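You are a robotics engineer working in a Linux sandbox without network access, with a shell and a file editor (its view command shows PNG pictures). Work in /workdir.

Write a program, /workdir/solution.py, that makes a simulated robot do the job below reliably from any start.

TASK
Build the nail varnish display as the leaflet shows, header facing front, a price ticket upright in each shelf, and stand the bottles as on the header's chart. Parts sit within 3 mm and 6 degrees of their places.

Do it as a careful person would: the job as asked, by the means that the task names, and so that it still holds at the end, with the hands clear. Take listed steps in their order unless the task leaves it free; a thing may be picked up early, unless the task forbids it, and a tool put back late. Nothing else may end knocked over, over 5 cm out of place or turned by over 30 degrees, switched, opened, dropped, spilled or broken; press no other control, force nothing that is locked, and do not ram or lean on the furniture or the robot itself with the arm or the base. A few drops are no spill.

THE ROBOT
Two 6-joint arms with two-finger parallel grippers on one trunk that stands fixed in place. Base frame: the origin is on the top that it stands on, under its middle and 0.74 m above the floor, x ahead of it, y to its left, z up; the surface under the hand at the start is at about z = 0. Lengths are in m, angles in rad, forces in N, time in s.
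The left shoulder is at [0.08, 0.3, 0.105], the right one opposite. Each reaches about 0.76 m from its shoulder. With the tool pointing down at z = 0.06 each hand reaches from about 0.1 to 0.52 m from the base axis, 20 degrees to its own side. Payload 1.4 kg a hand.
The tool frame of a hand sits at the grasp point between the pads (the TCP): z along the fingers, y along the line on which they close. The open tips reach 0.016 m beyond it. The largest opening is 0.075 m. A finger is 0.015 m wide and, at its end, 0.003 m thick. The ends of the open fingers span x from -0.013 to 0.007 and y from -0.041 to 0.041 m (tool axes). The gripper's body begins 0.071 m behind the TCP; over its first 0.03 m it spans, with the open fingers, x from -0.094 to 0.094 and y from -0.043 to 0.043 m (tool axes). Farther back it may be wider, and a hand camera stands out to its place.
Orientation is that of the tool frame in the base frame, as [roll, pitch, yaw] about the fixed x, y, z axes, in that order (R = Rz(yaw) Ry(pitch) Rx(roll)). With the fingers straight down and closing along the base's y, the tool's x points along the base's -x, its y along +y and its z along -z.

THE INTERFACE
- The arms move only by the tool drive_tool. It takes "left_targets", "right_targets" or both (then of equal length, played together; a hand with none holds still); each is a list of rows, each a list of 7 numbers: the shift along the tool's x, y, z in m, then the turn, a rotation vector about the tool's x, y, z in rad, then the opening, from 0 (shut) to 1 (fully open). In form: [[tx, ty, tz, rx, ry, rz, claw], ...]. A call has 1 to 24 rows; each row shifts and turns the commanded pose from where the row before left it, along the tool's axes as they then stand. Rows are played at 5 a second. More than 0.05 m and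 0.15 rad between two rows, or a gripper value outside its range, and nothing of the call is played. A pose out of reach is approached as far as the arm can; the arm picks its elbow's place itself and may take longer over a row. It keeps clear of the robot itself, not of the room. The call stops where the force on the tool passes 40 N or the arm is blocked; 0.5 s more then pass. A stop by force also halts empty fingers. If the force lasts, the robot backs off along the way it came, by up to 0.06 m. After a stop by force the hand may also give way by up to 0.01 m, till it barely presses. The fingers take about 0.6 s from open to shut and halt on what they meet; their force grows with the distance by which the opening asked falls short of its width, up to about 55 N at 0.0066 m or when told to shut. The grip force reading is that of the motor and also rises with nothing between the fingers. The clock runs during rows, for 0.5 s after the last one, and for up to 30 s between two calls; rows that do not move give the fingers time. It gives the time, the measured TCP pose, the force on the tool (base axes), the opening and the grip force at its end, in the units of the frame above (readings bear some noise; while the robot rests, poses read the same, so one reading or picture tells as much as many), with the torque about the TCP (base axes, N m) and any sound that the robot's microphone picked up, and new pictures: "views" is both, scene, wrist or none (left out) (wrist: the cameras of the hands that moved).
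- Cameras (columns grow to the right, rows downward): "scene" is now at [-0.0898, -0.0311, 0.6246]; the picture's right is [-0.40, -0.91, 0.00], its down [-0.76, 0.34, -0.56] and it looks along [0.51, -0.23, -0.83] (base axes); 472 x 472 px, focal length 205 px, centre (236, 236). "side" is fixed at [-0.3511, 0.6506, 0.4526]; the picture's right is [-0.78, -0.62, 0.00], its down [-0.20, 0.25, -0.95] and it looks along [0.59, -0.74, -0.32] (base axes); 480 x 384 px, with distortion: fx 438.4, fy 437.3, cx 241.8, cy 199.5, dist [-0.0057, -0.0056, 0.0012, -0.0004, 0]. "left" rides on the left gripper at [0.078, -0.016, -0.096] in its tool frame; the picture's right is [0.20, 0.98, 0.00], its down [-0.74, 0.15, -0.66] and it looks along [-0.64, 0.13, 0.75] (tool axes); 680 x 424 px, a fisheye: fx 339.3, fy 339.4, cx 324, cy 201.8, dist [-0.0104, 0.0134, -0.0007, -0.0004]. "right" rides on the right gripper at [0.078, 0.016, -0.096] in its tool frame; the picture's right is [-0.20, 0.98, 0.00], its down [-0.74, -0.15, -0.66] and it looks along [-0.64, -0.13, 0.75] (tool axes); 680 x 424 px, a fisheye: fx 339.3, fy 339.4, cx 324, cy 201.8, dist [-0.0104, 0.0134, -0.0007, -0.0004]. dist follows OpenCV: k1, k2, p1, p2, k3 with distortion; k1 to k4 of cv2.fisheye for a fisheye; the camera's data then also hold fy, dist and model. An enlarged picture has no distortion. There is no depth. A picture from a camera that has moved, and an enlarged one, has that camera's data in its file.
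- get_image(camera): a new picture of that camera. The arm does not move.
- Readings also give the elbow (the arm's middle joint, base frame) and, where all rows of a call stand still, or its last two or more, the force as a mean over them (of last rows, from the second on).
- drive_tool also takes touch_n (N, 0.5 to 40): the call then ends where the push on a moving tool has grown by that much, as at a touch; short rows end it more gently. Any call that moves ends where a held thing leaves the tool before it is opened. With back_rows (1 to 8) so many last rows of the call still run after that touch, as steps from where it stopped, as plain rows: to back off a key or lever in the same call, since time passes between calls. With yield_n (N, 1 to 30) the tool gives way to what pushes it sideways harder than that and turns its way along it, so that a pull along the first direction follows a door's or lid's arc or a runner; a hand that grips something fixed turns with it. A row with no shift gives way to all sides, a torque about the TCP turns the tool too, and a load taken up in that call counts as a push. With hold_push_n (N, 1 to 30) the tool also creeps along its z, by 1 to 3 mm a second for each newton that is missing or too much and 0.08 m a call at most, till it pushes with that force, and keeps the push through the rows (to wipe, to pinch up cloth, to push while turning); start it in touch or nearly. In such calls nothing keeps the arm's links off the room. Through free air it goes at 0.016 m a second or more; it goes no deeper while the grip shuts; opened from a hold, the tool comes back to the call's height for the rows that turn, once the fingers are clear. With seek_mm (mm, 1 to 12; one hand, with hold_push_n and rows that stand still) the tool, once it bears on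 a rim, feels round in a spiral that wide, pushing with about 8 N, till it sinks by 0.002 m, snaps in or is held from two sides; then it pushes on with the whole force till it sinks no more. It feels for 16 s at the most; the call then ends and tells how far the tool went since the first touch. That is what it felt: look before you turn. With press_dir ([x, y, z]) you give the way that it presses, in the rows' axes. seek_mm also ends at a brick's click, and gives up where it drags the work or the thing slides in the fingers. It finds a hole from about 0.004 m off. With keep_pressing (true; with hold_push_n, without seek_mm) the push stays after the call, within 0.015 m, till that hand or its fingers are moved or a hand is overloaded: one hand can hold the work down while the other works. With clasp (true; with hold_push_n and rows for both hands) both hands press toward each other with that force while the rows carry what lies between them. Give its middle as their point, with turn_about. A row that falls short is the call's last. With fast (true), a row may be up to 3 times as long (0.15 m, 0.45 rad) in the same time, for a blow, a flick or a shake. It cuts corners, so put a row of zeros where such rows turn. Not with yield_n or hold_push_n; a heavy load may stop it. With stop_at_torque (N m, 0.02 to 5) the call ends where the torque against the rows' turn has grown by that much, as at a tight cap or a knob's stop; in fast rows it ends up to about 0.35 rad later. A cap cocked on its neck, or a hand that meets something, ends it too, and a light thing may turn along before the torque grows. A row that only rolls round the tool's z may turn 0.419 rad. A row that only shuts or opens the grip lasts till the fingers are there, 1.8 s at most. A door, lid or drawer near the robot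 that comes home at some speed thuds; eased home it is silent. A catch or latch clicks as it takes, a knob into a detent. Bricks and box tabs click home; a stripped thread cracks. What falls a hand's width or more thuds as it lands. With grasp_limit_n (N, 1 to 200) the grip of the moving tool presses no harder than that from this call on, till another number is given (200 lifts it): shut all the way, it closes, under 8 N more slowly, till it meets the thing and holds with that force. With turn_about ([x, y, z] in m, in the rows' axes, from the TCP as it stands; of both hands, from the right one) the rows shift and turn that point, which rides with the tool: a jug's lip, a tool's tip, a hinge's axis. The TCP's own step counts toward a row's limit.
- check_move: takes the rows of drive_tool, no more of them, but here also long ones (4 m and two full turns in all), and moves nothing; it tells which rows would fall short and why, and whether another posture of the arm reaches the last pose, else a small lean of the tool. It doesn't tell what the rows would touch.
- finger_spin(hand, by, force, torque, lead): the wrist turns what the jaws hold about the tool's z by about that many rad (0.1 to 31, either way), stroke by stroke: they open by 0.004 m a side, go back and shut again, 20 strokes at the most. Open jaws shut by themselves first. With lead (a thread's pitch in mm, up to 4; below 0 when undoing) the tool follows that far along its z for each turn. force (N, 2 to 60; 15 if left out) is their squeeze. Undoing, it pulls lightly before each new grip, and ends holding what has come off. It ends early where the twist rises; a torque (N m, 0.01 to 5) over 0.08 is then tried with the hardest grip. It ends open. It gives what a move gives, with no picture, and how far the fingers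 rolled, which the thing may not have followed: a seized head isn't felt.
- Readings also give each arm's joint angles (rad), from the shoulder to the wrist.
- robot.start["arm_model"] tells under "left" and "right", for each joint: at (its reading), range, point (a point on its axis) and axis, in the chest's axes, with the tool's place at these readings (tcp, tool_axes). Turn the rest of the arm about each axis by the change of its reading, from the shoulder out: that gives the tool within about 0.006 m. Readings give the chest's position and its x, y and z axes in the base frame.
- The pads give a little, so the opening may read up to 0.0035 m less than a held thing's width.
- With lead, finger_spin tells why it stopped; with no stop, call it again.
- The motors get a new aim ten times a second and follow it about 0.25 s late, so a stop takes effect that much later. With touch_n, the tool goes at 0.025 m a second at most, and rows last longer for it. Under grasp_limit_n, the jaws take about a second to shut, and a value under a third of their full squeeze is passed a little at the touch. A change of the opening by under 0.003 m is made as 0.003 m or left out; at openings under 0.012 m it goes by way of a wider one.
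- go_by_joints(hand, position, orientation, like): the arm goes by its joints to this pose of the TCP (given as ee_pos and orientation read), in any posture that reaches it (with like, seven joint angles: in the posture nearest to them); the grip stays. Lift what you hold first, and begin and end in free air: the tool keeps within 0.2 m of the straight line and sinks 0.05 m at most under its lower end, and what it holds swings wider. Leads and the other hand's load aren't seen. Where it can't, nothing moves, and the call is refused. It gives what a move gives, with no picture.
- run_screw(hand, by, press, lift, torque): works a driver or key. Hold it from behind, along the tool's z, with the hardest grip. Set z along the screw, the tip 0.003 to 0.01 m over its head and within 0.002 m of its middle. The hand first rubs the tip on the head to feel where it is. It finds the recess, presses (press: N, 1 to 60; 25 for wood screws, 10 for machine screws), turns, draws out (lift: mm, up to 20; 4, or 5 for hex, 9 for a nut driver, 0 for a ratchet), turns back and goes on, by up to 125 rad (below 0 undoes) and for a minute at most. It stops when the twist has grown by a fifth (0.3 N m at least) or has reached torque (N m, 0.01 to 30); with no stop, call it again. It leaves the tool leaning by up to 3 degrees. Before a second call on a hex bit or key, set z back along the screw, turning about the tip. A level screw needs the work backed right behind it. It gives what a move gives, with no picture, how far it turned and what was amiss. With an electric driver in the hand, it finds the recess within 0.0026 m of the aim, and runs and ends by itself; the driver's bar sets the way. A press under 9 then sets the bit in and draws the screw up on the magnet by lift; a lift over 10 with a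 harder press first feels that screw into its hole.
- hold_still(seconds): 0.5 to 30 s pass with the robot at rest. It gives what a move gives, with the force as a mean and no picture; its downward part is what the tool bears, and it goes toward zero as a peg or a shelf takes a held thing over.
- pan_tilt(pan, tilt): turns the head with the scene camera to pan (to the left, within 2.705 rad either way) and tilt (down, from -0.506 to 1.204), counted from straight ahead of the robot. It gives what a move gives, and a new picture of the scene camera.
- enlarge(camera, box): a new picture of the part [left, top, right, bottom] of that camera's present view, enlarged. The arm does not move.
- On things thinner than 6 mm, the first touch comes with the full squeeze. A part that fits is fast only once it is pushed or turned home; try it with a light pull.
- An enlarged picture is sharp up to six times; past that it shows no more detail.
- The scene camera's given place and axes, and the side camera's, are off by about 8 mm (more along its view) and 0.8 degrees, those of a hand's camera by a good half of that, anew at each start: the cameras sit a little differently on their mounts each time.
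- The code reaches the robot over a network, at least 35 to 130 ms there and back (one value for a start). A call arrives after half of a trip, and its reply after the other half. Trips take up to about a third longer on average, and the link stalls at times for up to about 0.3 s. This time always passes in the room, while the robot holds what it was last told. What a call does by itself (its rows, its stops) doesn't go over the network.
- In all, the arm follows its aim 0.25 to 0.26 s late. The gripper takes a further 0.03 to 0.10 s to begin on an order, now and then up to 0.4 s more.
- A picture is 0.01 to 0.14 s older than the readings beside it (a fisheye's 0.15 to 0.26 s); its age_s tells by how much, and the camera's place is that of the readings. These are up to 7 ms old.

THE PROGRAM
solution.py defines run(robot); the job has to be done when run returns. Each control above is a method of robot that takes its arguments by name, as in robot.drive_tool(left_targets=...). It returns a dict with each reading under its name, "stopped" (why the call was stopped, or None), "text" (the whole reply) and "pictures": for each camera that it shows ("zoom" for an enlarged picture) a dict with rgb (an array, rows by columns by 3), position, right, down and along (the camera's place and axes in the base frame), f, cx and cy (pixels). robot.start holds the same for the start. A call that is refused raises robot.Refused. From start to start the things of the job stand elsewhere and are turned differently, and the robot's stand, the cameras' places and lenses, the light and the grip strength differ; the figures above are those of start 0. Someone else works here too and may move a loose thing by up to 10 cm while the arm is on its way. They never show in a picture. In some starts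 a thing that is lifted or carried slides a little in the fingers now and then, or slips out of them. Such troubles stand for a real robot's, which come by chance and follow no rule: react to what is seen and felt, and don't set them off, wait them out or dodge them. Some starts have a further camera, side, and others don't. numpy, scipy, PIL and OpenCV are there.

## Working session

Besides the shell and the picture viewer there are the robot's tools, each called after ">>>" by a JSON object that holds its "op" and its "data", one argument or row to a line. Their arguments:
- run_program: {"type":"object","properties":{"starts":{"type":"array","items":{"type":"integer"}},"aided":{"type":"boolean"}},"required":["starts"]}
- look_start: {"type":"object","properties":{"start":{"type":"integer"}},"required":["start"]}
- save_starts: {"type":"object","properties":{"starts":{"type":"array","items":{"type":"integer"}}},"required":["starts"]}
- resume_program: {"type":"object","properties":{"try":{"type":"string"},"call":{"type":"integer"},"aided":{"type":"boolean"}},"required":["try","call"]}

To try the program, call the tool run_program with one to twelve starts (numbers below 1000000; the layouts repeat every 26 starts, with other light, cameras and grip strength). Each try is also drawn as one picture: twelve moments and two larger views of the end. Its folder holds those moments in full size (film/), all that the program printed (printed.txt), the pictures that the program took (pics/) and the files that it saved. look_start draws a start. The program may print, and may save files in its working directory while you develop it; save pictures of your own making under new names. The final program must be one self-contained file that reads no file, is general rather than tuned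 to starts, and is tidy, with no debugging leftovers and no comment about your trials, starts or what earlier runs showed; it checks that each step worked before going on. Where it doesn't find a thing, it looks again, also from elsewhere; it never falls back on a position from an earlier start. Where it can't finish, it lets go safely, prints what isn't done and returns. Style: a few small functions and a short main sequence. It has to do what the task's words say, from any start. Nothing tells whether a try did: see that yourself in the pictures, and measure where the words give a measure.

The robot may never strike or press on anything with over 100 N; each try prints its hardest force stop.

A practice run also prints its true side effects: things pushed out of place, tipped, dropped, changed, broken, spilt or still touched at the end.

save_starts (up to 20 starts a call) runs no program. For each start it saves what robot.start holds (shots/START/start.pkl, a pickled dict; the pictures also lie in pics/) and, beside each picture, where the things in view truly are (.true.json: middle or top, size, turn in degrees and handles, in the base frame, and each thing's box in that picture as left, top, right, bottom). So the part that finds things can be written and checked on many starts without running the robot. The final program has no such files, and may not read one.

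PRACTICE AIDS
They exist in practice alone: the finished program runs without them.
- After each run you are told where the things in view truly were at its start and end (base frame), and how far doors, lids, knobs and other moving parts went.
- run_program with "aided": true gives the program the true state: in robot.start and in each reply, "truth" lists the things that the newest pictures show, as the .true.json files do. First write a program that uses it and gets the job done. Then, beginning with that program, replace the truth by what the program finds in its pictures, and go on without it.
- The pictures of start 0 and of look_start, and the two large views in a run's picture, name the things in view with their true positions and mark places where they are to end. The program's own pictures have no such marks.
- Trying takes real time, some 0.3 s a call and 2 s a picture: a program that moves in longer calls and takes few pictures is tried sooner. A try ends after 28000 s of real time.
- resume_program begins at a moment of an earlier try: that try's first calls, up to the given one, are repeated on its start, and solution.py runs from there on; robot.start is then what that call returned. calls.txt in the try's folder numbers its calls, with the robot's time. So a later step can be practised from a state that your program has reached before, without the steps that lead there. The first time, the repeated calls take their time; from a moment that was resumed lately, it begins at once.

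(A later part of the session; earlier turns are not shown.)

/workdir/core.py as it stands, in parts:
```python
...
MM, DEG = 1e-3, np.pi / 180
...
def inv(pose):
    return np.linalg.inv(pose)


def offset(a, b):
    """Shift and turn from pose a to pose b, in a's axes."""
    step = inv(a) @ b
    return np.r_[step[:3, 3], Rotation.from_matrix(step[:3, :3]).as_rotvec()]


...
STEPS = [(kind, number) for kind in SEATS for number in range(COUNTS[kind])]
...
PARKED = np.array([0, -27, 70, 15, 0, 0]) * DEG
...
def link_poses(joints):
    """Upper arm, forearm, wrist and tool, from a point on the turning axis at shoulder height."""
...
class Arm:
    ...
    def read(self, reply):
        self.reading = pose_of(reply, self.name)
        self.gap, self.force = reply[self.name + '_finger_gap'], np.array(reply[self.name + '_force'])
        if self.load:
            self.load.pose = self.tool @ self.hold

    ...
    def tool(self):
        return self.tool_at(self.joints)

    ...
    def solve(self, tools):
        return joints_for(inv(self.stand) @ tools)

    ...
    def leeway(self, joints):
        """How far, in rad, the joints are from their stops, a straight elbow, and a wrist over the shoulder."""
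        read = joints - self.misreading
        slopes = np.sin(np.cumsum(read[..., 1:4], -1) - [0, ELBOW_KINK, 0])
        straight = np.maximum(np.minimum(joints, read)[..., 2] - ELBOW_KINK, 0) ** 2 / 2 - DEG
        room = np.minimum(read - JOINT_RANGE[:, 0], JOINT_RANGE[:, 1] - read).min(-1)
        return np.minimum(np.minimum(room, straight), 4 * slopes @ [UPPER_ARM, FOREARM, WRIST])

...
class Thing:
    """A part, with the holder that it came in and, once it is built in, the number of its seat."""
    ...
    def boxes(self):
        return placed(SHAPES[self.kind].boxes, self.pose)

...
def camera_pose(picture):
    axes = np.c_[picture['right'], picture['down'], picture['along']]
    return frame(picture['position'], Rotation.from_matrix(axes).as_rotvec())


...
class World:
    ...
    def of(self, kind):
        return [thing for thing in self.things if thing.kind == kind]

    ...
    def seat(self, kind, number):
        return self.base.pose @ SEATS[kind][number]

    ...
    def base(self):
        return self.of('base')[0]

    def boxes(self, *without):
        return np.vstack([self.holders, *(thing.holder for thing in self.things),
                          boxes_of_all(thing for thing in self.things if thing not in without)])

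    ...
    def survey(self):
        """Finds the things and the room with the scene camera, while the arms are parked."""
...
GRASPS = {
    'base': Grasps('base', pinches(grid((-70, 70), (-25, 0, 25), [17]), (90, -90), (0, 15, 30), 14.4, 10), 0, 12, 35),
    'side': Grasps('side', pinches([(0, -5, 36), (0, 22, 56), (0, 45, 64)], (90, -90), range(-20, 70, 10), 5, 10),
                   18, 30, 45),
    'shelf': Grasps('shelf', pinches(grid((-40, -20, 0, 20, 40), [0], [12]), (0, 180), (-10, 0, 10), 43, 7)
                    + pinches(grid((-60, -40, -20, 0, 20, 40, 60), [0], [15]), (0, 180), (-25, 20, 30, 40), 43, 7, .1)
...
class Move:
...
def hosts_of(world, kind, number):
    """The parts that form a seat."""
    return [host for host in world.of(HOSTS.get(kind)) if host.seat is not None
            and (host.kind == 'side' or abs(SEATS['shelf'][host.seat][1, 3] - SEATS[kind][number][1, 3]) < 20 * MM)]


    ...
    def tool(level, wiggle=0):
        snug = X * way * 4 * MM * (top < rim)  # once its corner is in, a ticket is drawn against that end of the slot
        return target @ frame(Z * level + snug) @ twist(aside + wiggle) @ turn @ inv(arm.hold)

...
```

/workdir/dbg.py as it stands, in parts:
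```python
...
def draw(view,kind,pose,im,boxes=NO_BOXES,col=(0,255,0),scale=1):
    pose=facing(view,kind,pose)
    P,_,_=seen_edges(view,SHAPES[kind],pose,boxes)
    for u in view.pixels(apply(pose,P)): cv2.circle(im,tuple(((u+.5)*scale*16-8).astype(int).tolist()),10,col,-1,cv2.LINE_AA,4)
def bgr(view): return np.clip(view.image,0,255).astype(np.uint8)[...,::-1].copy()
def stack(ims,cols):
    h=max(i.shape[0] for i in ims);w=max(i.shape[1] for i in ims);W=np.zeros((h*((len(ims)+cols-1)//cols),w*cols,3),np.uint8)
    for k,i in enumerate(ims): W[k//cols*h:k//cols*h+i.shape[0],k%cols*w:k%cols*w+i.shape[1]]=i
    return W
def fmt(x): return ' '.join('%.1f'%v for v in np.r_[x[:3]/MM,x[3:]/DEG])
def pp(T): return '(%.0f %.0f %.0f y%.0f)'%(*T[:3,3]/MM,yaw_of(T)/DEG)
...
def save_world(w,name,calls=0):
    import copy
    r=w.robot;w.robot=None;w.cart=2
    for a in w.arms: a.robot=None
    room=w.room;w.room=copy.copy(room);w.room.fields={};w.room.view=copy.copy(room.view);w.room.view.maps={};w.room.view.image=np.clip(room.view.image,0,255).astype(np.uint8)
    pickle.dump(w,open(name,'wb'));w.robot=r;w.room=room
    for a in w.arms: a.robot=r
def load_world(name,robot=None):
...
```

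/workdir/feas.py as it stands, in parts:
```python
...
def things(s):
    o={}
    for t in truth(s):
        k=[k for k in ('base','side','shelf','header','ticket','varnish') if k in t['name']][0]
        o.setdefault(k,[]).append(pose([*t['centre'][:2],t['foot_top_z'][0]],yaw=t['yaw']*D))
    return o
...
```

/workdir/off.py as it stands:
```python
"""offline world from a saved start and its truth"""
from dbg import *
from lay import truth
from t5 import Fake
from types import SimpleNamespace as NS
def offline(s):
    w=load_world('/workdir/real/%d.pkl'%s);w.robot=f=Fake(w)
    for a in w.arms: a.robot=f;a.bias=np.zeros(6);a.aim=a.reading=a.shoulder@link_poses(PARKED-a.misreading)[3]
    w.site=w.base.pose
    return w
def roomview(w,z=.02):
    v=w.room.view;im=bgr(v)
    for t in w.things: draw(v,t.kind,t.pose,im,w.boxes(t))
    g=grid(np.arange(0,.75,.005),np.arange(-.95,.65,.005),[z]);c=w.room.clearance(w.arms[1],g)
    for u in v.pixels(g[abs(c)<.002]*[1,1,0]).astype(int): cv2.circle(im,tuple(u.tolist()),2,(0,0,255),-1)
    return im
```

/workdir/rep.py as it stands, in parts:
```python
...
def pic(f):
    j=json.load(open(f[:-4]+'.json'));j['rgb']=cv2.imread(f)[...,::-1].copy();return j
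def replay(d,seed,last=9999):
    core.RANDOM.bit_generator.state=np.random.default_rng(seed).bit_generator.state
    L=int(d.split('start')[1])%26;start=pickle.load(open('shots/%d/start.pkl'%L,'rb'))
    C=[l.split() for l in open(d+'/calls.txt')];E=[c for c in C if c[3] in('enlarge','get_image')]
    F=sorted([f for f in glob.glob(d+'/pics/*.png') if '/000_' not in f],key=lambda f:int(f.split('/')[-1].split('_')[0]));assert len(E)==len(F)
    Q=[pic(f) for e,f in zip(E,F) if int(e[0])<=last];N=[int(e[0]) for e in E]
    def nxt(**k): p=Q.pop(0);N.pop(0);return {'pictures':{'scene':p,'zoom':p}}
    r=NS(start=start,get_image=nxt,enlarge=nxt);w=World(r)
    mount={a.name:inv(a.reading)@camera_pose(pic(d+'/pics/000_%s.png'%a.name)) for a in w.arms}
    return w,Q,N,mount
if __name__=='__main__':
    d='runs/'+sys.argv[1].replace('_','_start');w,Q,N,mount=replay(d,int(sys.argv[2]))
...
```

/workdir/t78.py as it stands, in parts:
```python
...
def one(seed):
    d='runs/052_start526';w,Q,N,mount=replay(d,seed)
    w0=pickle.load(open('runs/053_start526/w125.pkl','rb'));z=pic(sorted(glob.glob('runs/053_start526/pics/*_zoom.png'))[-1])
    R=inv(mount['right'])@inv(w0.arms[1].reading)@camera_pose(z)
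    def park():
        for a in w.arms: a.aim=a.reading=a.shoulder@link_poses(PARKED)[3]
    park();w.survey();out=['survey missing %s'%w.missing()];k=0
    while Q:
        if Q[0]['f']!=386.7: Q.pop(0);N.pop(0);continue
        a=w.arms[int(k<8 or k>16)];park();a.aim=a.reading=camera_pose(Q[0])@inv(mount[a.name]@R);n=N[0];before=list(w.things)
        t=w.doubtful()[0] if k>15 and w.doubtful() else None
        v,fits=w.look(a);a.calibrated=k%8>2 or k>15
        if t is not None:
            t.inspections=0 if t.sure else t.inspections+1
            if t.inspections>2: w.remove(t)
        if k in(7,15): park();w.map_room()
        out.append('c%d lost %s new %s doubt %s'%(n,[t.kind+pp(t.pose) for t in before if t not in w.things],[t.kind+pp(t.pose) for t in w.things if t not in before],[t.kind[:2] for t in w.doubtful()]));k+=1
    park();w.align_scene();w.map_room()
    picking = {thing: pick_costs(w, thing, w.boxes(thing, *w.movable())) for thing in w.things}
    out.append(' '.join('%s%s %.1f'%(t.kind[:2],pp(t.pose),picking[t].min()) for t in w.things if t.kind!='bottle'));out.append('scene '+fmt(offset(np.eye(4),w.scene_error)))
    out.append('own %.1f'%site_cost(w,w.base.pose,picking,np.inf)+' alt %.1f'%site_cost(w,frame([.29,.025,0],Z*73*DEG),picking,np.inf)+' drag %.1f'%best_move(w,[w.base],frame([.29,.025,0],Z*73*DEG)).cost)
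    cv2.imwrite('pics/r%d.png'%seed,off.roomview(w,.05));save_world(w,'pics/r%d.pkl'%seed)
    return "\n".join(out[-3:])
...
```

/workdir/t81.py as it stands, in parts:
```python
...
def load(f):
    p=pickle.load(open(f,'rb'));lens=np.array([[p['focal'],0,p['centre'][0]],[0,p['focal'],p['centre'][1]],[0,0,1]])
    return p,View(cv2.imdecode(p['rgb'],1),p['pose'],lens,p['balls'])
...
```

View /workdir/pics/a.png

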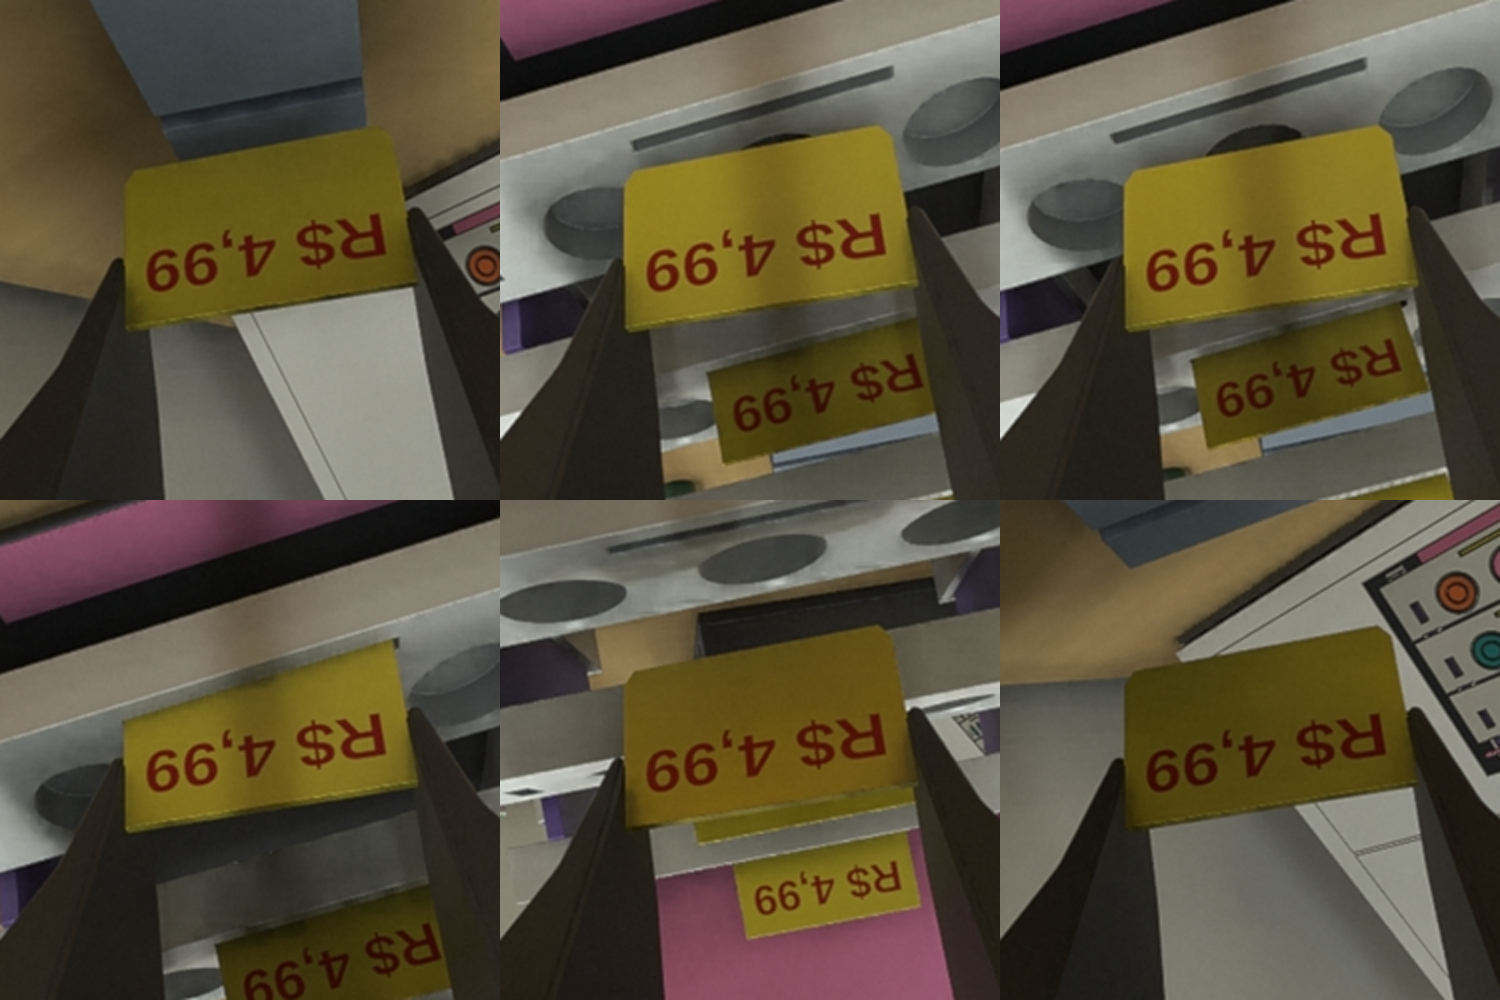

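```bash
cd /workdir && cat dbg.py | head -60; python3 - <<'E'
import json,glob
f=sorted(glob.glob('/workdir/runs/058_start516/pics/*_zoom.json'))[-1];print(open(f).read()[:700])
E
grep -A12 "MOVE ticket.*w50" runs/049_start334/log.txt | cut -c1-200; grep -A14 "MOVE ticket.*w50" runs/045_start256/log.txt | cut -c1-200;  grep "SITE" runs/049_start334/log.txt runs/045_start256/log.txt; grep -n "ticket" src/2_parts.py
```

```text
import pickle,time,glob,sys,os
from core import *
import core
np.set_printoptions(precision=3,suppress=True,linewidth=200)
def draw(view,kind,pose,im,boxes=NO_BOXES,col=(0,255,0),scale=1):
    pose=facing(view,kind,pose)
    P,_,_=seen_edges(view,SHAPES[kind],pose,boxes)
    for u in view.pixels(apply(pose,P)): cv2.circle(im,tuple(((u+.5)*scale*16-8).astype(int).tolist()),10,col,-1,cv2.LINE_AA,4)
def bgr(view): return np.clip(view.image,0,255).astype(np.uint8)[...,::-1].copy()
def stack(ims,cols):
    h=max(i.shape[0] for i in ims);w=max(i.shape[1] for i in ims);W=np.zeros((h*((len(ims)+cols-1)//cols),w*cols,3),np.uint8)
    for k,i in enumerate(ims): W[k//cols*h:k//cols*h+i.shape[0],k%cols*w:k%cols*w+i.shape[1]]=i
    return W
def fmt(x): return ' '.join('%.1f'%v for v in np.r_[x[:3]/MM,x[3:]/DEG])
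def pp(T): return '(%.0f %.0f %.0f y%.0f)'%(*T[:3,3]/MM,yaw_of(T)/DEG)
def kind_of(name): return [k for k,n in (('base','base'),('side','side'),('shelf','shelf'),('header','header'),('ticket','ticket'),('bottle','varnish')) if n in name][0]
def true_pose(t): return frame([*t['centre'][:2],t['foot_top_z'][0]],Z*t['yaw']*DEG)
def save_world(w,name,calls=0):
    import copy
    r=w.robot;w.robot=None;w.cart=2
    for a in w.arms: a.robot=None
    room=w.room;w.room=copy.copy(room);w.room.fields={};w.room.view=copy.copy(room.view);w.room.view.maps={};w.room.view.image=np.clip(room.view.image,0,255).astype(np.uint8)
    pickle.dump(w,open(name,'wb'));w.robot=r;w.room=room
    for a in w.arms: a.robot=r
def load_world(name,robot=None):
    w=pickle.load(open(name,'rb'));w.robot=robot;w.room.view.image=w.room.view.image.astype(np.float32)
    for a in w.arms:
        a.__dict__.setdefault('adrift',False)
        if not getattr(w,'cart',0): a.bias=np.zeros(6)
    for k,a in enumerate(w.arms): a.robot=robot;a.errors=w.errors[24*k:24*k+24]
    if getattr(w,'cart',0)<2:
        P=w.room.view.pose;w.scene_error=P@inv(P@inv(w.scene_error));w.cart=2
    w.room=Room(w.room.view);w.map_room();return w
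{"position": [0.3682, -0.782, 0.2259], "right": [-0.3258, 0.5706, -0.7539], "down": [0.2959, 0.8189, 0.4919], "along": [0.8979, -0.0628, -0.4356], "f": 386.7, "cx": 339.9, "cy": 317.5, "age_s": 0.243}
1192 1153 c698 MOVE ticket 2 right 6.5 (485 -695 6 y54) -> (406 -240 36 y-176) pad(0 0 26) w50 tilt 30
1197 1162 c705 look 109 right ti:0.60/0.81 
1197 1162 c705 TROUBLE in grab the ticket is not where it was
1197 1162 c705 MOVE ticket 2 right 7.1 (485 -695 7 y54) -> (406 -240 36 y-176) pad(0 0 26) w50 tilt 42
1200 1167 c710 look 110 right ti:0.64/0.81 
1214 1193 c727 look 111 right ti*:0.74/0.78 
1214 1193 c727   gap 49.1 hold 0.7 -0.2 -0.0 -0.8 0.1 0.0
1224 1204 c732 look 112 right ba:0.51/0.35 ti*:0.65/0.79 sh0:0.79/0.81 
1237 1220 c739 look 113 right ba:0.52/0.35 ti*:0.66/0.82 sh0:0.78/0.87 
1244 1228 c743    peck goal 2 1.2 1.1 8.5 0.3 0.4 0.1 aside [0. 0.] way -1
1246 1228 c744 look 114 right ba:0.51/0.40 ti*:0.73/0.77 sh0:0.78/0.81 
1246 1228 c744    peck goal 2 1.5 2.4 9.5 0.5 0.6 -0.1 aside [0. 0.] way -1
1254 1236 c748    peck goal 2 -0.8 0.1 9.4 0.2 0.7 -0.1 aside [-0.4 -0.5] way -1
1255 1236 c749 look 115 right ba:0.51/0.40 ti*:0.71/0.75 sh0:0.79/0.77 
1255 1236 c749    peck goal 2 -0.9 -0.6 9.1 -0.2 0.7 -0.2 aside [-0.4 -0.5] way -1
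1263 1244 c753    peck goal 2 0.4 0.4 8.5 0.2 0.7 -0.0 aside [-0.1 -0.6] way -1
1033  983 c621 MOVE ticket 2 right 4.4 (469 -688 6 y-125) -> (391 -237 36 y-176) pad(0 0 26) w50 tilt 30
1040  995 c628 look 097 right ti:0.66/0.81 
1053 1020 c645 look 098 right ti*:0.68/0.84 
1053 1020 c645   gap 49.4 hold 0.8 -0.0 -2.4 0.1 -0.2 0.0
1062 1029 c650 look 099 right ba:0.52/0.35 ti*:0.63/0.80 sh0:0.80/0.77 
1078 1045 c657 look 100 right ba:0.53/0.33 ti*:0.62/0.83 sh0:0.81/0.84 
1086 1053 c661    peck goal 2 -0.8 1.9 9.3 -0.1 0.9 0.0 aside [0. 0.] way 1
1088 1053 c662 look 101 right ba:0.53/0.35 ti*:0.59/0.80 sh0:0.81/0.77 
1088 1053 c662    peck goal 2 -0.2 2.3 10.0 0.2 0.5 -0.2 aside [0. 0.] way 1
1095 1060 c666    peck goal 2 -0.6 -0.6 3.3 -0.0 0.3 -0.1 aside [-0. -1.] way 1
1102 1064 c668    peck goal -3 1.1 -0.3 -0.7 -0.1 0.8 -0.3 aside [-0. -1.] way 1
1102 1064 c668   lower -0.7 calls 12
1103 1064 c669 look 102 right ba:0.54/0.40 ti*:0.71/0.41 sh0:0.83/0.67 
1111 1071 c676 look 103 right ba:0.54/0.36 ti2:0.56/0.68 
1111 1071 c676   placed 1.5 -0.5 -0.2 0.0 0.3 -0.1
runs/049_start334/log.txt: 540  344 c172 SITE (409 -311 0 y-177)
runs/045_start256/log.txt: 359  246 c124 SITE (394 -309 0 y-176)
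109:def ticket_shape():
134:         'ticket': [(0, y - 15.5, z + 6) for _, y, z in SHELVES[::-1]],
138:          'ticket': ticket_shape(), 'bottle': bottle_shape()}
```

```bash
cd /workdir && sed -n 1,147p src/2_parts.py | sed -n '1,50p;105,147p'; cat > t89.py <<'E'
from rep import *
import off
d='runs/058_start516'
C=[l.split() for l in open(d+'/calls.txt')];E=[c for c in C if c[3] in('enlarge','get_image')]
F=sorted([f for f in glob.glob(d+'/pics/*.png') if '/000_' not in f],key=lambda f:int(f.split('/')[-1].split('_')[0]))
M={int(e[0]):f for e,f in zip(E,F)}
w,Q,N,mount=replay(d,0)
w0=pickle.load(open('runs/053_start526/w125.pkl','rb'));z=pic(sorted(glob.glob('runs/053_start526/pics/*_zoom.png'))[-1])
R=inv(mount['right'])@inv(w0.arms[1].reading)@camera_pose(z)
for n in sorted(M):
    p=pic(M[n]) if n<660 else None
    if p and p['f']==386.7: print(n,[ '%.1f'%(a.leeway(a.solve(camera_pose(p)@inv(mount[a.name]@R)))/DEG) for a in w.arms],np.round(p['position'],2),end=' | ')
E
python3 t89.py
```

```text
# ---------------------------------------------------------------- the parts

class Shape:
    """A part's drawing: edges to look for and how crisp they are, boxes that it fills, points that show its colour."""

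    def __init__(self, tint, tinted, holder=(), crisp=1.):
        self.tint, self.tinted, self.holder, self.crisp = tint, np.array(tinted) * MM, boxes_of(holder), crisp
        self.edges, self.boxes, self.balls = np.zeros((0, 13)), NO_BOXES, np.zeros((0, 4))

    def edge(self, a, b, face, other_face, rounding=0):
        a, b = np.array(a, float), np.array(b, float)
        count = max(1, int(np.linalg.norm(b - a) / 2))
        rest = np.r_[unit(b - a), face, other_face, rounding * MM]
        pieces = [np.r_[(a + (b - a) * (k + .5) / count) * MM, rest] for k in range(count)]
        self.edges = np.vstack([self.edges] + pieces)

    def mark(self, points, face):
            self.edge(a, b, face, face)

    def prism(self, outline, axis, low, high, rounding=0):
        """An anticlockwise outline drawn out along an axis; a third number thins that corner."""
        def corner(point, level):
            return np.insert(np.array(point[:2], float), axis, np.sign(level) * point[2] / 2 if point[2:] else level)

        def outward(a, b):
            return unit(np.insert([b[1] - a[1], a[0] - b[0]], axis, 0.))

        for before, a, b in zip(outline[-1:] + outline, outline, outline[1:] + outline[:1]):
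            for level, face in ((high, np.eye(3)[axis]), (low, -np.eye(3)[axis])):
                self.edge(corner(a, level), corner(b, level), face, outward(a, b), rounding)
            if (a[0] - before[0]) * (b[1] - a[1]) > (a[1] - before[1]) * (b[0] - a[0]):
                self.edge(corner(a, low), corner(a, high), outward(before, a), outward(a, b), rounding)

    def fill(self, *spans):
        box = boxes_of(spans)[0]
        radius = box[3:6].min()
        counts = np.ceil(2 * (box[3:6] - radius) / max(radius, 14 * MM)).astype(int) + 1
        centres = box[:3] + grid(*(np.linspace(-h, h, n) for h, n in zip(box[3:6] - radius, counts)))
        self.boxes = np.vstack([self.boxes, box])
        self.balls = np.vstack([self.balls, np.c_[centres, np.full(len(centres), radius)]])

    def block(self, x0, x1, y0, y1, z0, z1, rounding=0):
        self.fill(x0, x1, y0, y1, z0, z1)
        self.prism([(x0, y0), (x1, y0), (x1, y1), (x0, y1)], 2, z0, z1, rounding)


def rectangle(x, y, half_x, half_y, z):
    return [(x + i * half_x, y + j * half_y, z) for i, j in ((-1, -1), (1, -1), (1, 1), (-1, 1), (-1, -1))]

        shape.mark([(x, -1.6, z) for x, z, _ in outline], -Y)
    return shape


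def ticket_shape():
    shape = Shape('yellow', grid((-20, 0, 20), (0,), (17, 30)), (-17, 17, -25, 25, -6, 12))
    shape.prism([(-25, 2.4), (-22.6, 0), (22.6, 0), (25, 2.4), (25, 33.5), (-25, 33.5)], 1, -1, 1)
    shape.fill(-25, 25, -1, 1, 0, 33.5)
    return shape


def bottle_shape():
    """Drawn as it looks from its -y side; it is turned to face each camera."""
    shape = Shape('any', [(0, 0, 50)], crisp=.93)
    lines = [arc(0, 0, 65.5, 7.14, 0, 180, 12), arc(0, 0, 66, 5.87), arc(0, 0, 37.6, 7.27, 195, 345, 10),
             arc(0, 0, 2.2, 11.8, 180, 360, 14), arc(0, 0, 30.9, 12, 0, 40, 4), arc(0, 0, 30.9, 12, 140, 180, 4)]
    for way in (-1, 1):
        lines += [[(way * 7.27, 0, 39), (way * 7.14, 0, 65)], [(way * 12, 0, 3), (way * 12, 0, 30)]]
    for line in lines:
        shape.mark(line, (0, -.6, .8))
    shape.fill(-11, 11, -11, 11, 0, 37)
    shape.fill(-7, 7, -7, 7, 37, 66)
    return shape


# The chart's dots on the header, and the seats on the base in the leaflet's order: bottles from the back row on.
CHART = np.array([(x, -1.6, z) for z in (118.2, 102, 85.8) for x in (30, 48, 66)]) * MM
SHELVES = [(0, -56, 30), (0, -10, 58), (0, 36, 86)]
SEATS = {'side': [(-70, 0, 6), (70, 0, 6)], 'shelf': SHELVES, 'header': [(0, 69.5, 90)],
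         'ticket': [(0, y - 15.5, z + 6) for _, y, z in SHELVES[::-1]],
         'bottle': [(x, y + 6, z + 6) for _, y, z in SHELVES[::-1] for x in (-40, 0, 40)]}
SEATS = {kind: frame(np.array(places) * MM) for kind, places in SEATS.items()}
SHAPES = {'base': base_shape(), 'side': side_shape(), 'shelf': shelf_shape(), 'header': header_shape(),
          'ticket': ticket_shape(), 'bottle': bottle_shape()}
COUNTS = {'base': 1, **{kind: len(seats) for kind, seats in SEATS.items()}}
STEPS = [(kind, number) for kind in SEATS for number in range(COUNTS[kind])]
SWATCHES = {'header': CHART, 'bottle': grid((-2.5, 0, 2.5), (-2.5, 0, 2.5), [66]) * MM}  # where colours are read


def rest_height(kind):
    return 6 * MM if len(SHAPES[kind].holder) else 0


23 ['-32.7', '8.5'] [ 0.28 -0.44  0.27] | 30 ['-5.7', '10.3'] [ 0.21 -0.14  0.25] | 35 ['-18.2', '19.5'] [ 0.26 -0.3   0.28] | 42 ['24.7', '17.5'] [ 0.16 -0.25  0.19] | 47 ['-7.9', '9.5'] [ 0.34 -0.38  0.23] | 52 ['-9.4', '9.7'] [ 0.3  -0.23  0.26] | 57 ['-5.7', '10.6'] [ 0.42 -0.19  0.21] | 62 ['-5.7', '29.5'] [ 0.21 -0.35  0.13] | 71 ['12.5', '-58.9'] [ 0.4  -0.08  0.27] | 78 ['10.0', '-10.1'] [ 0.2  -0.23  0.31] | 83 ['9.1', '-3.7'] [ 0.22 -0.12  0.18] | 88 ['31.5', '-20.1'] [ 0.3  -0.06  0.17] | 93 ['39.9', '-21.6'] [ 0.19 -0.13  0.2 ] | 98 ['10.9', '-45.6'] [ 0.42 -0.06  0.18] | 105 ['7.8', '-6.4'] [ 0.25 -0.18  0.22] | 110 ['16.8', '-32.8'] [ 0.39 -0.1   0.14] | 113 ['11.9', '0.0'] [0.34 0.04 0.3 ] | 118 ['-5.7', '30.8'] [ 0.11 -0.58  0.24] | 121 ['-10.6', '12.5'] [ 0.14 -0.39  0.21] | 124 ['-41.9', '9.3'] [ 0.1  -0.2   0.25] | 127 ['-5.7', '33.8'] [ 0.34 -0.67  0.2 ] | 130 ['-5.7', '18.8'] [ 0.07 -0.48  0.22] | 133 ['-5.7', '23.0'] [-0.   -0.58  0.28] | 138 ['33.6', '-45.0'] [0.04 0.12 0.23] | 143 ['-7.7', '23.4'] [ 0.48 -0.3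   0.29] | 146 ['-5.7', '10.7'] [ 0.45 -0.21  0.28] | 149 ['-20.5', '11.0'] [ 0.46 -0.22  0.33] | 152 ['-36.4', '13.5'] [ 0.5  -0.2   0.31] | 159 ['-5.7', '33.2'] [ 0.33 -0.43  0.18] | 170 ['-5.7', '35.5'] [ 0.35 -0.44  0.16] | 173 ['-5.7', '15.7'] [ 0.47 -0.22  0.17] | 180 ['-5.7', '16.6'] [ 0.47 -0.23  0.16] | 189 ['-5.7', '23.3'] [ 0.47 -0.22  0.14] | 196 ['-5.7', '13.6'] [ 0.47 -0.21  0.18] | 203 ['-5.7', '30.1'] [ 0.32 -0.49  0.18] | 216 ['-5.7', '31.5'] [ 0.34 -0.5   0.16] | 221 ['-5.7', '23.3'] [ 0.33 -0.23  0.17] | 228 ['-5.7', '22.9'] [ 0.33 -0.23  0.17] | 237 ['-5.7', '30.3'] [ 0.33 -0.23  0.14] | 244 ['-5.7', '19.4'] [ 0.33 -0.22  0.18] | 251 ['-23.8', '38.6'] [ 0.36 -0.2   0.12] | 262 ['-23.8', '42.9'] [ 0.36 -0.19  0.1 ] | 267 ['-5.7', '45.0'] [ 0.27 -0.24  0.14] | 274 ['-5.7', '46.1'] [ 0.28 -0.24  0.14] | 279 ['-5.7', '49.7'] [ 0.27 -0.25  0.13] | 286 ['-5.7', '53.9'] [ 0.27 -0.25  0.12] | 291 ['-5.7', '54.7'] [ 0.27 -0.25  0.11] | 298 ['-5.7', '50.1'] [ 0.27 -0.25  0.14] | 305 ['-54.8', '32.8'] [ 0.12 -0.21  0.11] | 318 ['-51.8', '34.3'] [ 0.13 -0.19  0.1 ] | 323 ['-5.7', '37.6'] [ 0.28 -0.29  0.17] | 328 ['-5.7', '38.5'] [ 0.28 -0.29  0.17] | 335 ['-5.7', '44.2'] [ 0.28 -0.3   0.15] | 342 ['-5.7', '38.7'] [ 0.27 -0.3   0.17] | 349 ['-16.2', '6.7'] [ 0.59 -0.13  0.18] | 364 ['-15.8', '6.2'] [ 0.59 -0.11  0.15] | 369 ['-26.1', '26.4'] [ 0.28 -0.07  0.17] | 376 ['-25.6', '26.7'] [ 0.29 -0.07  0.17] | 383 ['-24.1', '32.1'] [ 0.28 -0.07  0.15] | 390 ['-26.8', '25.1'] [ 0.29 -0.08  0.18] | 395 ['37.5', '17.5'] [0.17 0.04 0.13] | 406 ['44.5', '19.5'] [0.18 0.03 0.1 ] | 411 ['-5.7', '31.9'] [ 0.28 -0.34  0.2 ] | 416 ['-5.7', '32.6'] [ 0.29 -0.34  0.2 ] | 423 ['-5.7', '38.1'] [ 0.28 -0.35  0.17] | 430 ['-5.7', '32.5'] [ 0.28 -0.35  0.2 ] | 437 ['-50.4', '5.7'] [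 0.51 -0.24  0.16] | 450 ['-50.4', '5.5'] [ 0.5  -0.2   0.16] | 457 ['-5.7', '41.6'] [ 0.26 -0.38  0.25] | 464 ['-5.7', '41.3'] [ 0.26 -0.38  0.26] | 471 ['-5.7', '47.4'] [ 0.26 -0.38  0.24] | 486 ['-5.7', '50.2'] [ 0.26 -0.38  0.22] | 495 ['-5.7', '38.2'] [ 0.22 -0.39  0.26] | 502 ['-5.7', '26.4'] [ 0.44 -0.56  0.15] | 513 ['-5.7', '27.9'] [ 0.44 -0.57  0.14] | 518 ['-5.7', '12.2'] [ 0.3  -0.32  0.24] | 525 ['-5.7', '11.3'] [ 0.31 -0.32  0.24] | 530 ['-5.7', '15.2'] [ 0.3  -0.32  0.22] | 537 ['-5.7', '15.8'] [ 0.31 -0.32  0.22] | 544 ['-5.7', '9.5'] [ 0.31 -0.32  0.24] | 547 ['-5.7', '13.8'] [ 0.29 -0.21  0.26] | 554 ['-5.7', '10.2'] [ 0.34 -0.72  0.18] | 567 ['-5.7', '9.0'] [ 0.35 -0.72  0.15] | 572 ['-5.7', '21.6'] [ 0.29 -0.28  0.2 ] | 577 ['-5.7', '21.1'] [ 0.29 -0.28  0.2 ] | 582 ['-5.7', '24.0'] [ 0.29 -0.28  0.19] | 587 ['-5.7', '24.4'] [ 0.29 -0.28  0.19] | 594 ['-5.7', '27.2'] [ 0.29 -0.28  0.18] | 601 ['-5.7', '21.7'] [ 0.29 -0.28  0.21] | 604 ['-23.4', '9.0'] [ 0.37 -0.41  0.31] | 611 ['-5.7', '19.1'] [ 0.36 -0.61  0.12] | 624 ['-5.7', '14.4'] [ 0.37 -0.62  0.1 ] | 629 ['-5.7', '17.4'] [ 0.38 -0.14  0.16] | 636 ['-5.7', '16.5'] [ 0.38 -0.13  0.16] | 643 ['-5.7', '16.4'] [ 0.38 -0.13  0.14] | 648 ['11.9', '1.0'] [ 0.37 -0.11  0.1 ] | 649 ['11.9', '1.0'] [ 0.37 -0.11  0.1 ] | 654 ['-5.7', '42.4'] [ 0.36 -0.63  0.08] | 655 ['-5.7', '42.4'] [ 0.36 -0.63  0.08] | 658 ['-5.7', '6.8'] [ 0.38 -0.62  0.12] | 
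```

```bash
cd /workdir && cat > t89.py <<'E'
from rep import *
import off
d='runs/058_start516'
C=[l.split() for l in open(d+'/calls.txt')];E=[c for c in C if c[3] in('enlarge','get_image')]
F=sorted([f for f in glob.glob(d+'/pics/*.png') if '/000_' not in f],key=lambda f:int(f.split('/')[-1].split('_')[0]))
M={int(e[0]):f for e,f in zip(E,F)}
w,Q,N,mount=replay(d,0,20)
w0=pickle.load(open('runs/053_start526/w125.pkl','rb'));z=pic(sorted(glob.glob('runs/053_start526/pics/*_zoom.png'))[-1])
R=inv(mount['right'])@inv(w0.arms[1].reading)@camera_pose(z)
def park():
    for a in w.arms: a.aim=a.reading=a.shoulder@link_poses(PARKED)[3]
a=w.arms[1]
def look(n,things=[]):
    p=pic(M[n]);Q[:]=[p];N[:]=[n];park();a.aim=a.reading=camera_pose(p)@inv(mount['right']@R)
    if a.load: a.load.pose=a.tool@a.hold
    return w.look(a,things)
if __name__=='__main__':
    park();w.survey();w.things=w.of('base');print(pp(w.base.pose))
    for n in (23,30,35,42,47,52,57,62,121,143,146,173,180,196,221,267,279,323): print(n,'%.2f'%look(n)[1][w.base].quality,end=' ')
    for kind,k in STEPS[:8]:
        t=Thing(kind,w.seat(kind,k),0*X);t.seat=k;t.sure=True;t.racked=False;w.things.append(t)
    a.calibrated=True;a.gap=3*MM
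    for n in (457,495,518,547,572,601,604): print(n,'%.2f'%look(n)[1][w.base].quality,end=' ')
    save_world(w,'pics/w516.pkl')
E
python3 t89.py; cat > t90.py <<'E'
import t89
from t89 import *
w=t89.w=load_world('pics/w516.pkl',t89.w.robot);a=t89.a=w.arms[1]
a.gap=49.3*MM
t=Thing('ticket',w.seat('ticket',2),0*X);t.racked=False;t.sure=True;w.things.append(t);a.load=t
G=GRASPS['ticket'];_track=core.track
def tr(view,kind,guess,cov,boxes):
    f=_track(view,kind,guess,cov,boxes)
    if kind=='ticket' and V: print('     q %.2f seen %.2f'%(f.quality,f.seen),fmt(offset(guess,f.pose)))
    return f
core.track=tr;V=False
best=[]
for g in G.tools[G.widths>.01]:
    a.hold=inv(g);v,f=look(624);best.append((f[t].quality,g,a.hold));print('%.2f'%f[t].quality,fmt(offset(inv(g),a.hold)))
q,g,a.hold=max(best[:len(best)//2],key=lambda x:x[0]);V=True;ims=[]
for n in (629,636,643,648,649,654,655,658):
    print(n);v,f=look(n,hosts_of(w,'ticket',2));print('  ->',fmt(offset(inv(g),a.hold)),'| to seat',fmt(offset(w.seat('ticket',2),t.pose)))
    im=bgr(v);draw(v,'ticket',f[t].pose,im,w.boxes(t));ims.append(cv2.resize(im[150:400,210:460],(400,400)))
cv2.imwrite('pics/a.png',stack(ims,4))
E
python3 t90.py
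```

```text
(384 -307 0 y-177)
23 0.70 30 0.74 35 0.73 42 0.75 47 0.76 52 0.78 57 0.80 62 0.74 121 0.82 143 0.62 146 0.00 173 0.56 180 0.56 196 0.63 221 0.53 267 0.10 279 0.11 323 0.08 457 0.00 495 0.00 518 0.00 547 0.57 572 0.69 601 0.66 604 0.00 0.65 1.3 -13.8 1.6 -21.2 -0.1 -0.1
0.65 1.2 -7.1 -0.9 -5.7 -0.2 -0.3
0.64 1.3 0.2 -2.0 8.8 -0.2 -0.3
0.66 1.3 6.1 -1.4 20.6 -0.2 -0.3
0.66 -1.2 13.9 1.9 20.9 0.3 -0.2
0.66 -1.2 7.1 -1.0 5.7 0.2 -0.2
0.66 -1.3 -0.2 -2.0 -8.6 0.2 -0.3
0.64 -1.3 -6.0 -1.4 -20.8 0.2 -0.3
629
     q 0.60 seen 0.85 0.2 -0.0 0.0 -0.4 0.0 0.1
     q 0.59 seen 0.83 0.1 -0.1 0.1 -0.5 -0.0 0.0
     q 0.59 seen 0.89 0.2 -0.1 0.0 -0.8 0.1 0.1
  -> 1.5 6.0 -1.4 20.3 -0.2 -0.2 | to seat 2.7 -0.1 19.0 -0.9 7.0 0.1
636
     q 0.61 seen 0.82 -0.1 -0.2 0.1 -0.2 0.1 0.0
     q 0.61 seen 0.84 -0.1 -0.2 0.2 -0.3 0.1 0.0
     q 0.61 seen 0.83 -0.1 -0.2 0.1 -0.2 0.1 0.0
  -> 1.4 5.8 -1.3 20.0 -0.2 -0.2 | to seat -1.0 -1.3 23.7 -0.1 7.9 0.2
643
     q 0.54 seen 0.57 0.0 0.0 -0.4 -0.6 0.0 0.1
     q 0.60 seen 0.58 0.0 -2.1 -1.1 -7.8 0.0 0.0
     q 0.67 seen 0.53 0.1 -7.9 0.0 -22.5 -0.0 0.1
  -> 1.4 -1.7 -4.0 -2.4 -0.2 -0.1 | to seat 0.5 -8.8 2.4 -22.8 8.3 1.9
648
     q 0.50 seen 0.83 0.0 6.1 3.0 3.9 -0.7 -0.1
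     q 0.56 seen 0.76 0.0 4.9 3.6 7.3 -0.4 0.0
     q 0.49 seen 0.80 0.0 5.2 3.5 8.1 -0.5 0.0
  -> 1.5 4.5 -1.2 1.5 -0.9 -0.2 | to seat 5.8 13.1 27.6 8.1 1.8 5.2
649
     q 0.51 seen 0.79 0.0 0.3 -0.1 0.4 -0.3 -0.3
     q 0.57 seen 0.77 0.0 -0.9 0.5 2.6 -0.1 -0.2
     q 0.57 seen 0.80 0.1 -0.8 0.5 2.6 -0.1 -0.2
  -> 1.5 4.8 -1.2 1.9 -1.3 -0.4 | to seat 5.8 13.4 27.6 8.5 1.5 4.9
654
     q 0.65 seen 0.83 -0.9 9.9 -4.0 6.8 0.7 -0.3
     q 0.65 seen 0.84 -0.9 10.4 -4.2 7.2 0.7 -0.3
     q 0.65 seen 0.80 0.0 1.3 -0.2 15.4 0.5 -0.7
  -> 0.8 14.9 -5.0 8.6 -0.6 -0.7 | to seat -66.7 474.4 3.3 12.6 14.5 48.1
655
     q 0.67 seen 0.81 -0.2 1.3 -0.6 -0.4 0.1 -0.0
     q 0.71 seen 0.83 -0.4 3.6 -2.0 -4.0 0.2 0.0
     q 0.70 seen 0.82 -0.3 3.0 -1.6 -3.0 0.1 0.0
  -> 0.6 16.2 -5.4 8.2 -0.5 -0.7 | to seat -67.9 475.1 3.1 12.2 14.4 48.1
658
     q 0.60 seen 0.86 -0.2 0.9 -0.5 -1.2 0.1 0.0
     q 0.63 seen 0.82 -0.1 0.2 -0.0 2.4 -0.0 -0.0
     q 0.62 seen 0.86 -0.3 1.7 -1.0 -3.0 0.1 0.0
  -> 0.4 17.2 -5.8 7.1 -0.4 -0.7 | to seat -56.5 467.8 -4.8 -1.7 -10.0 49.5
```

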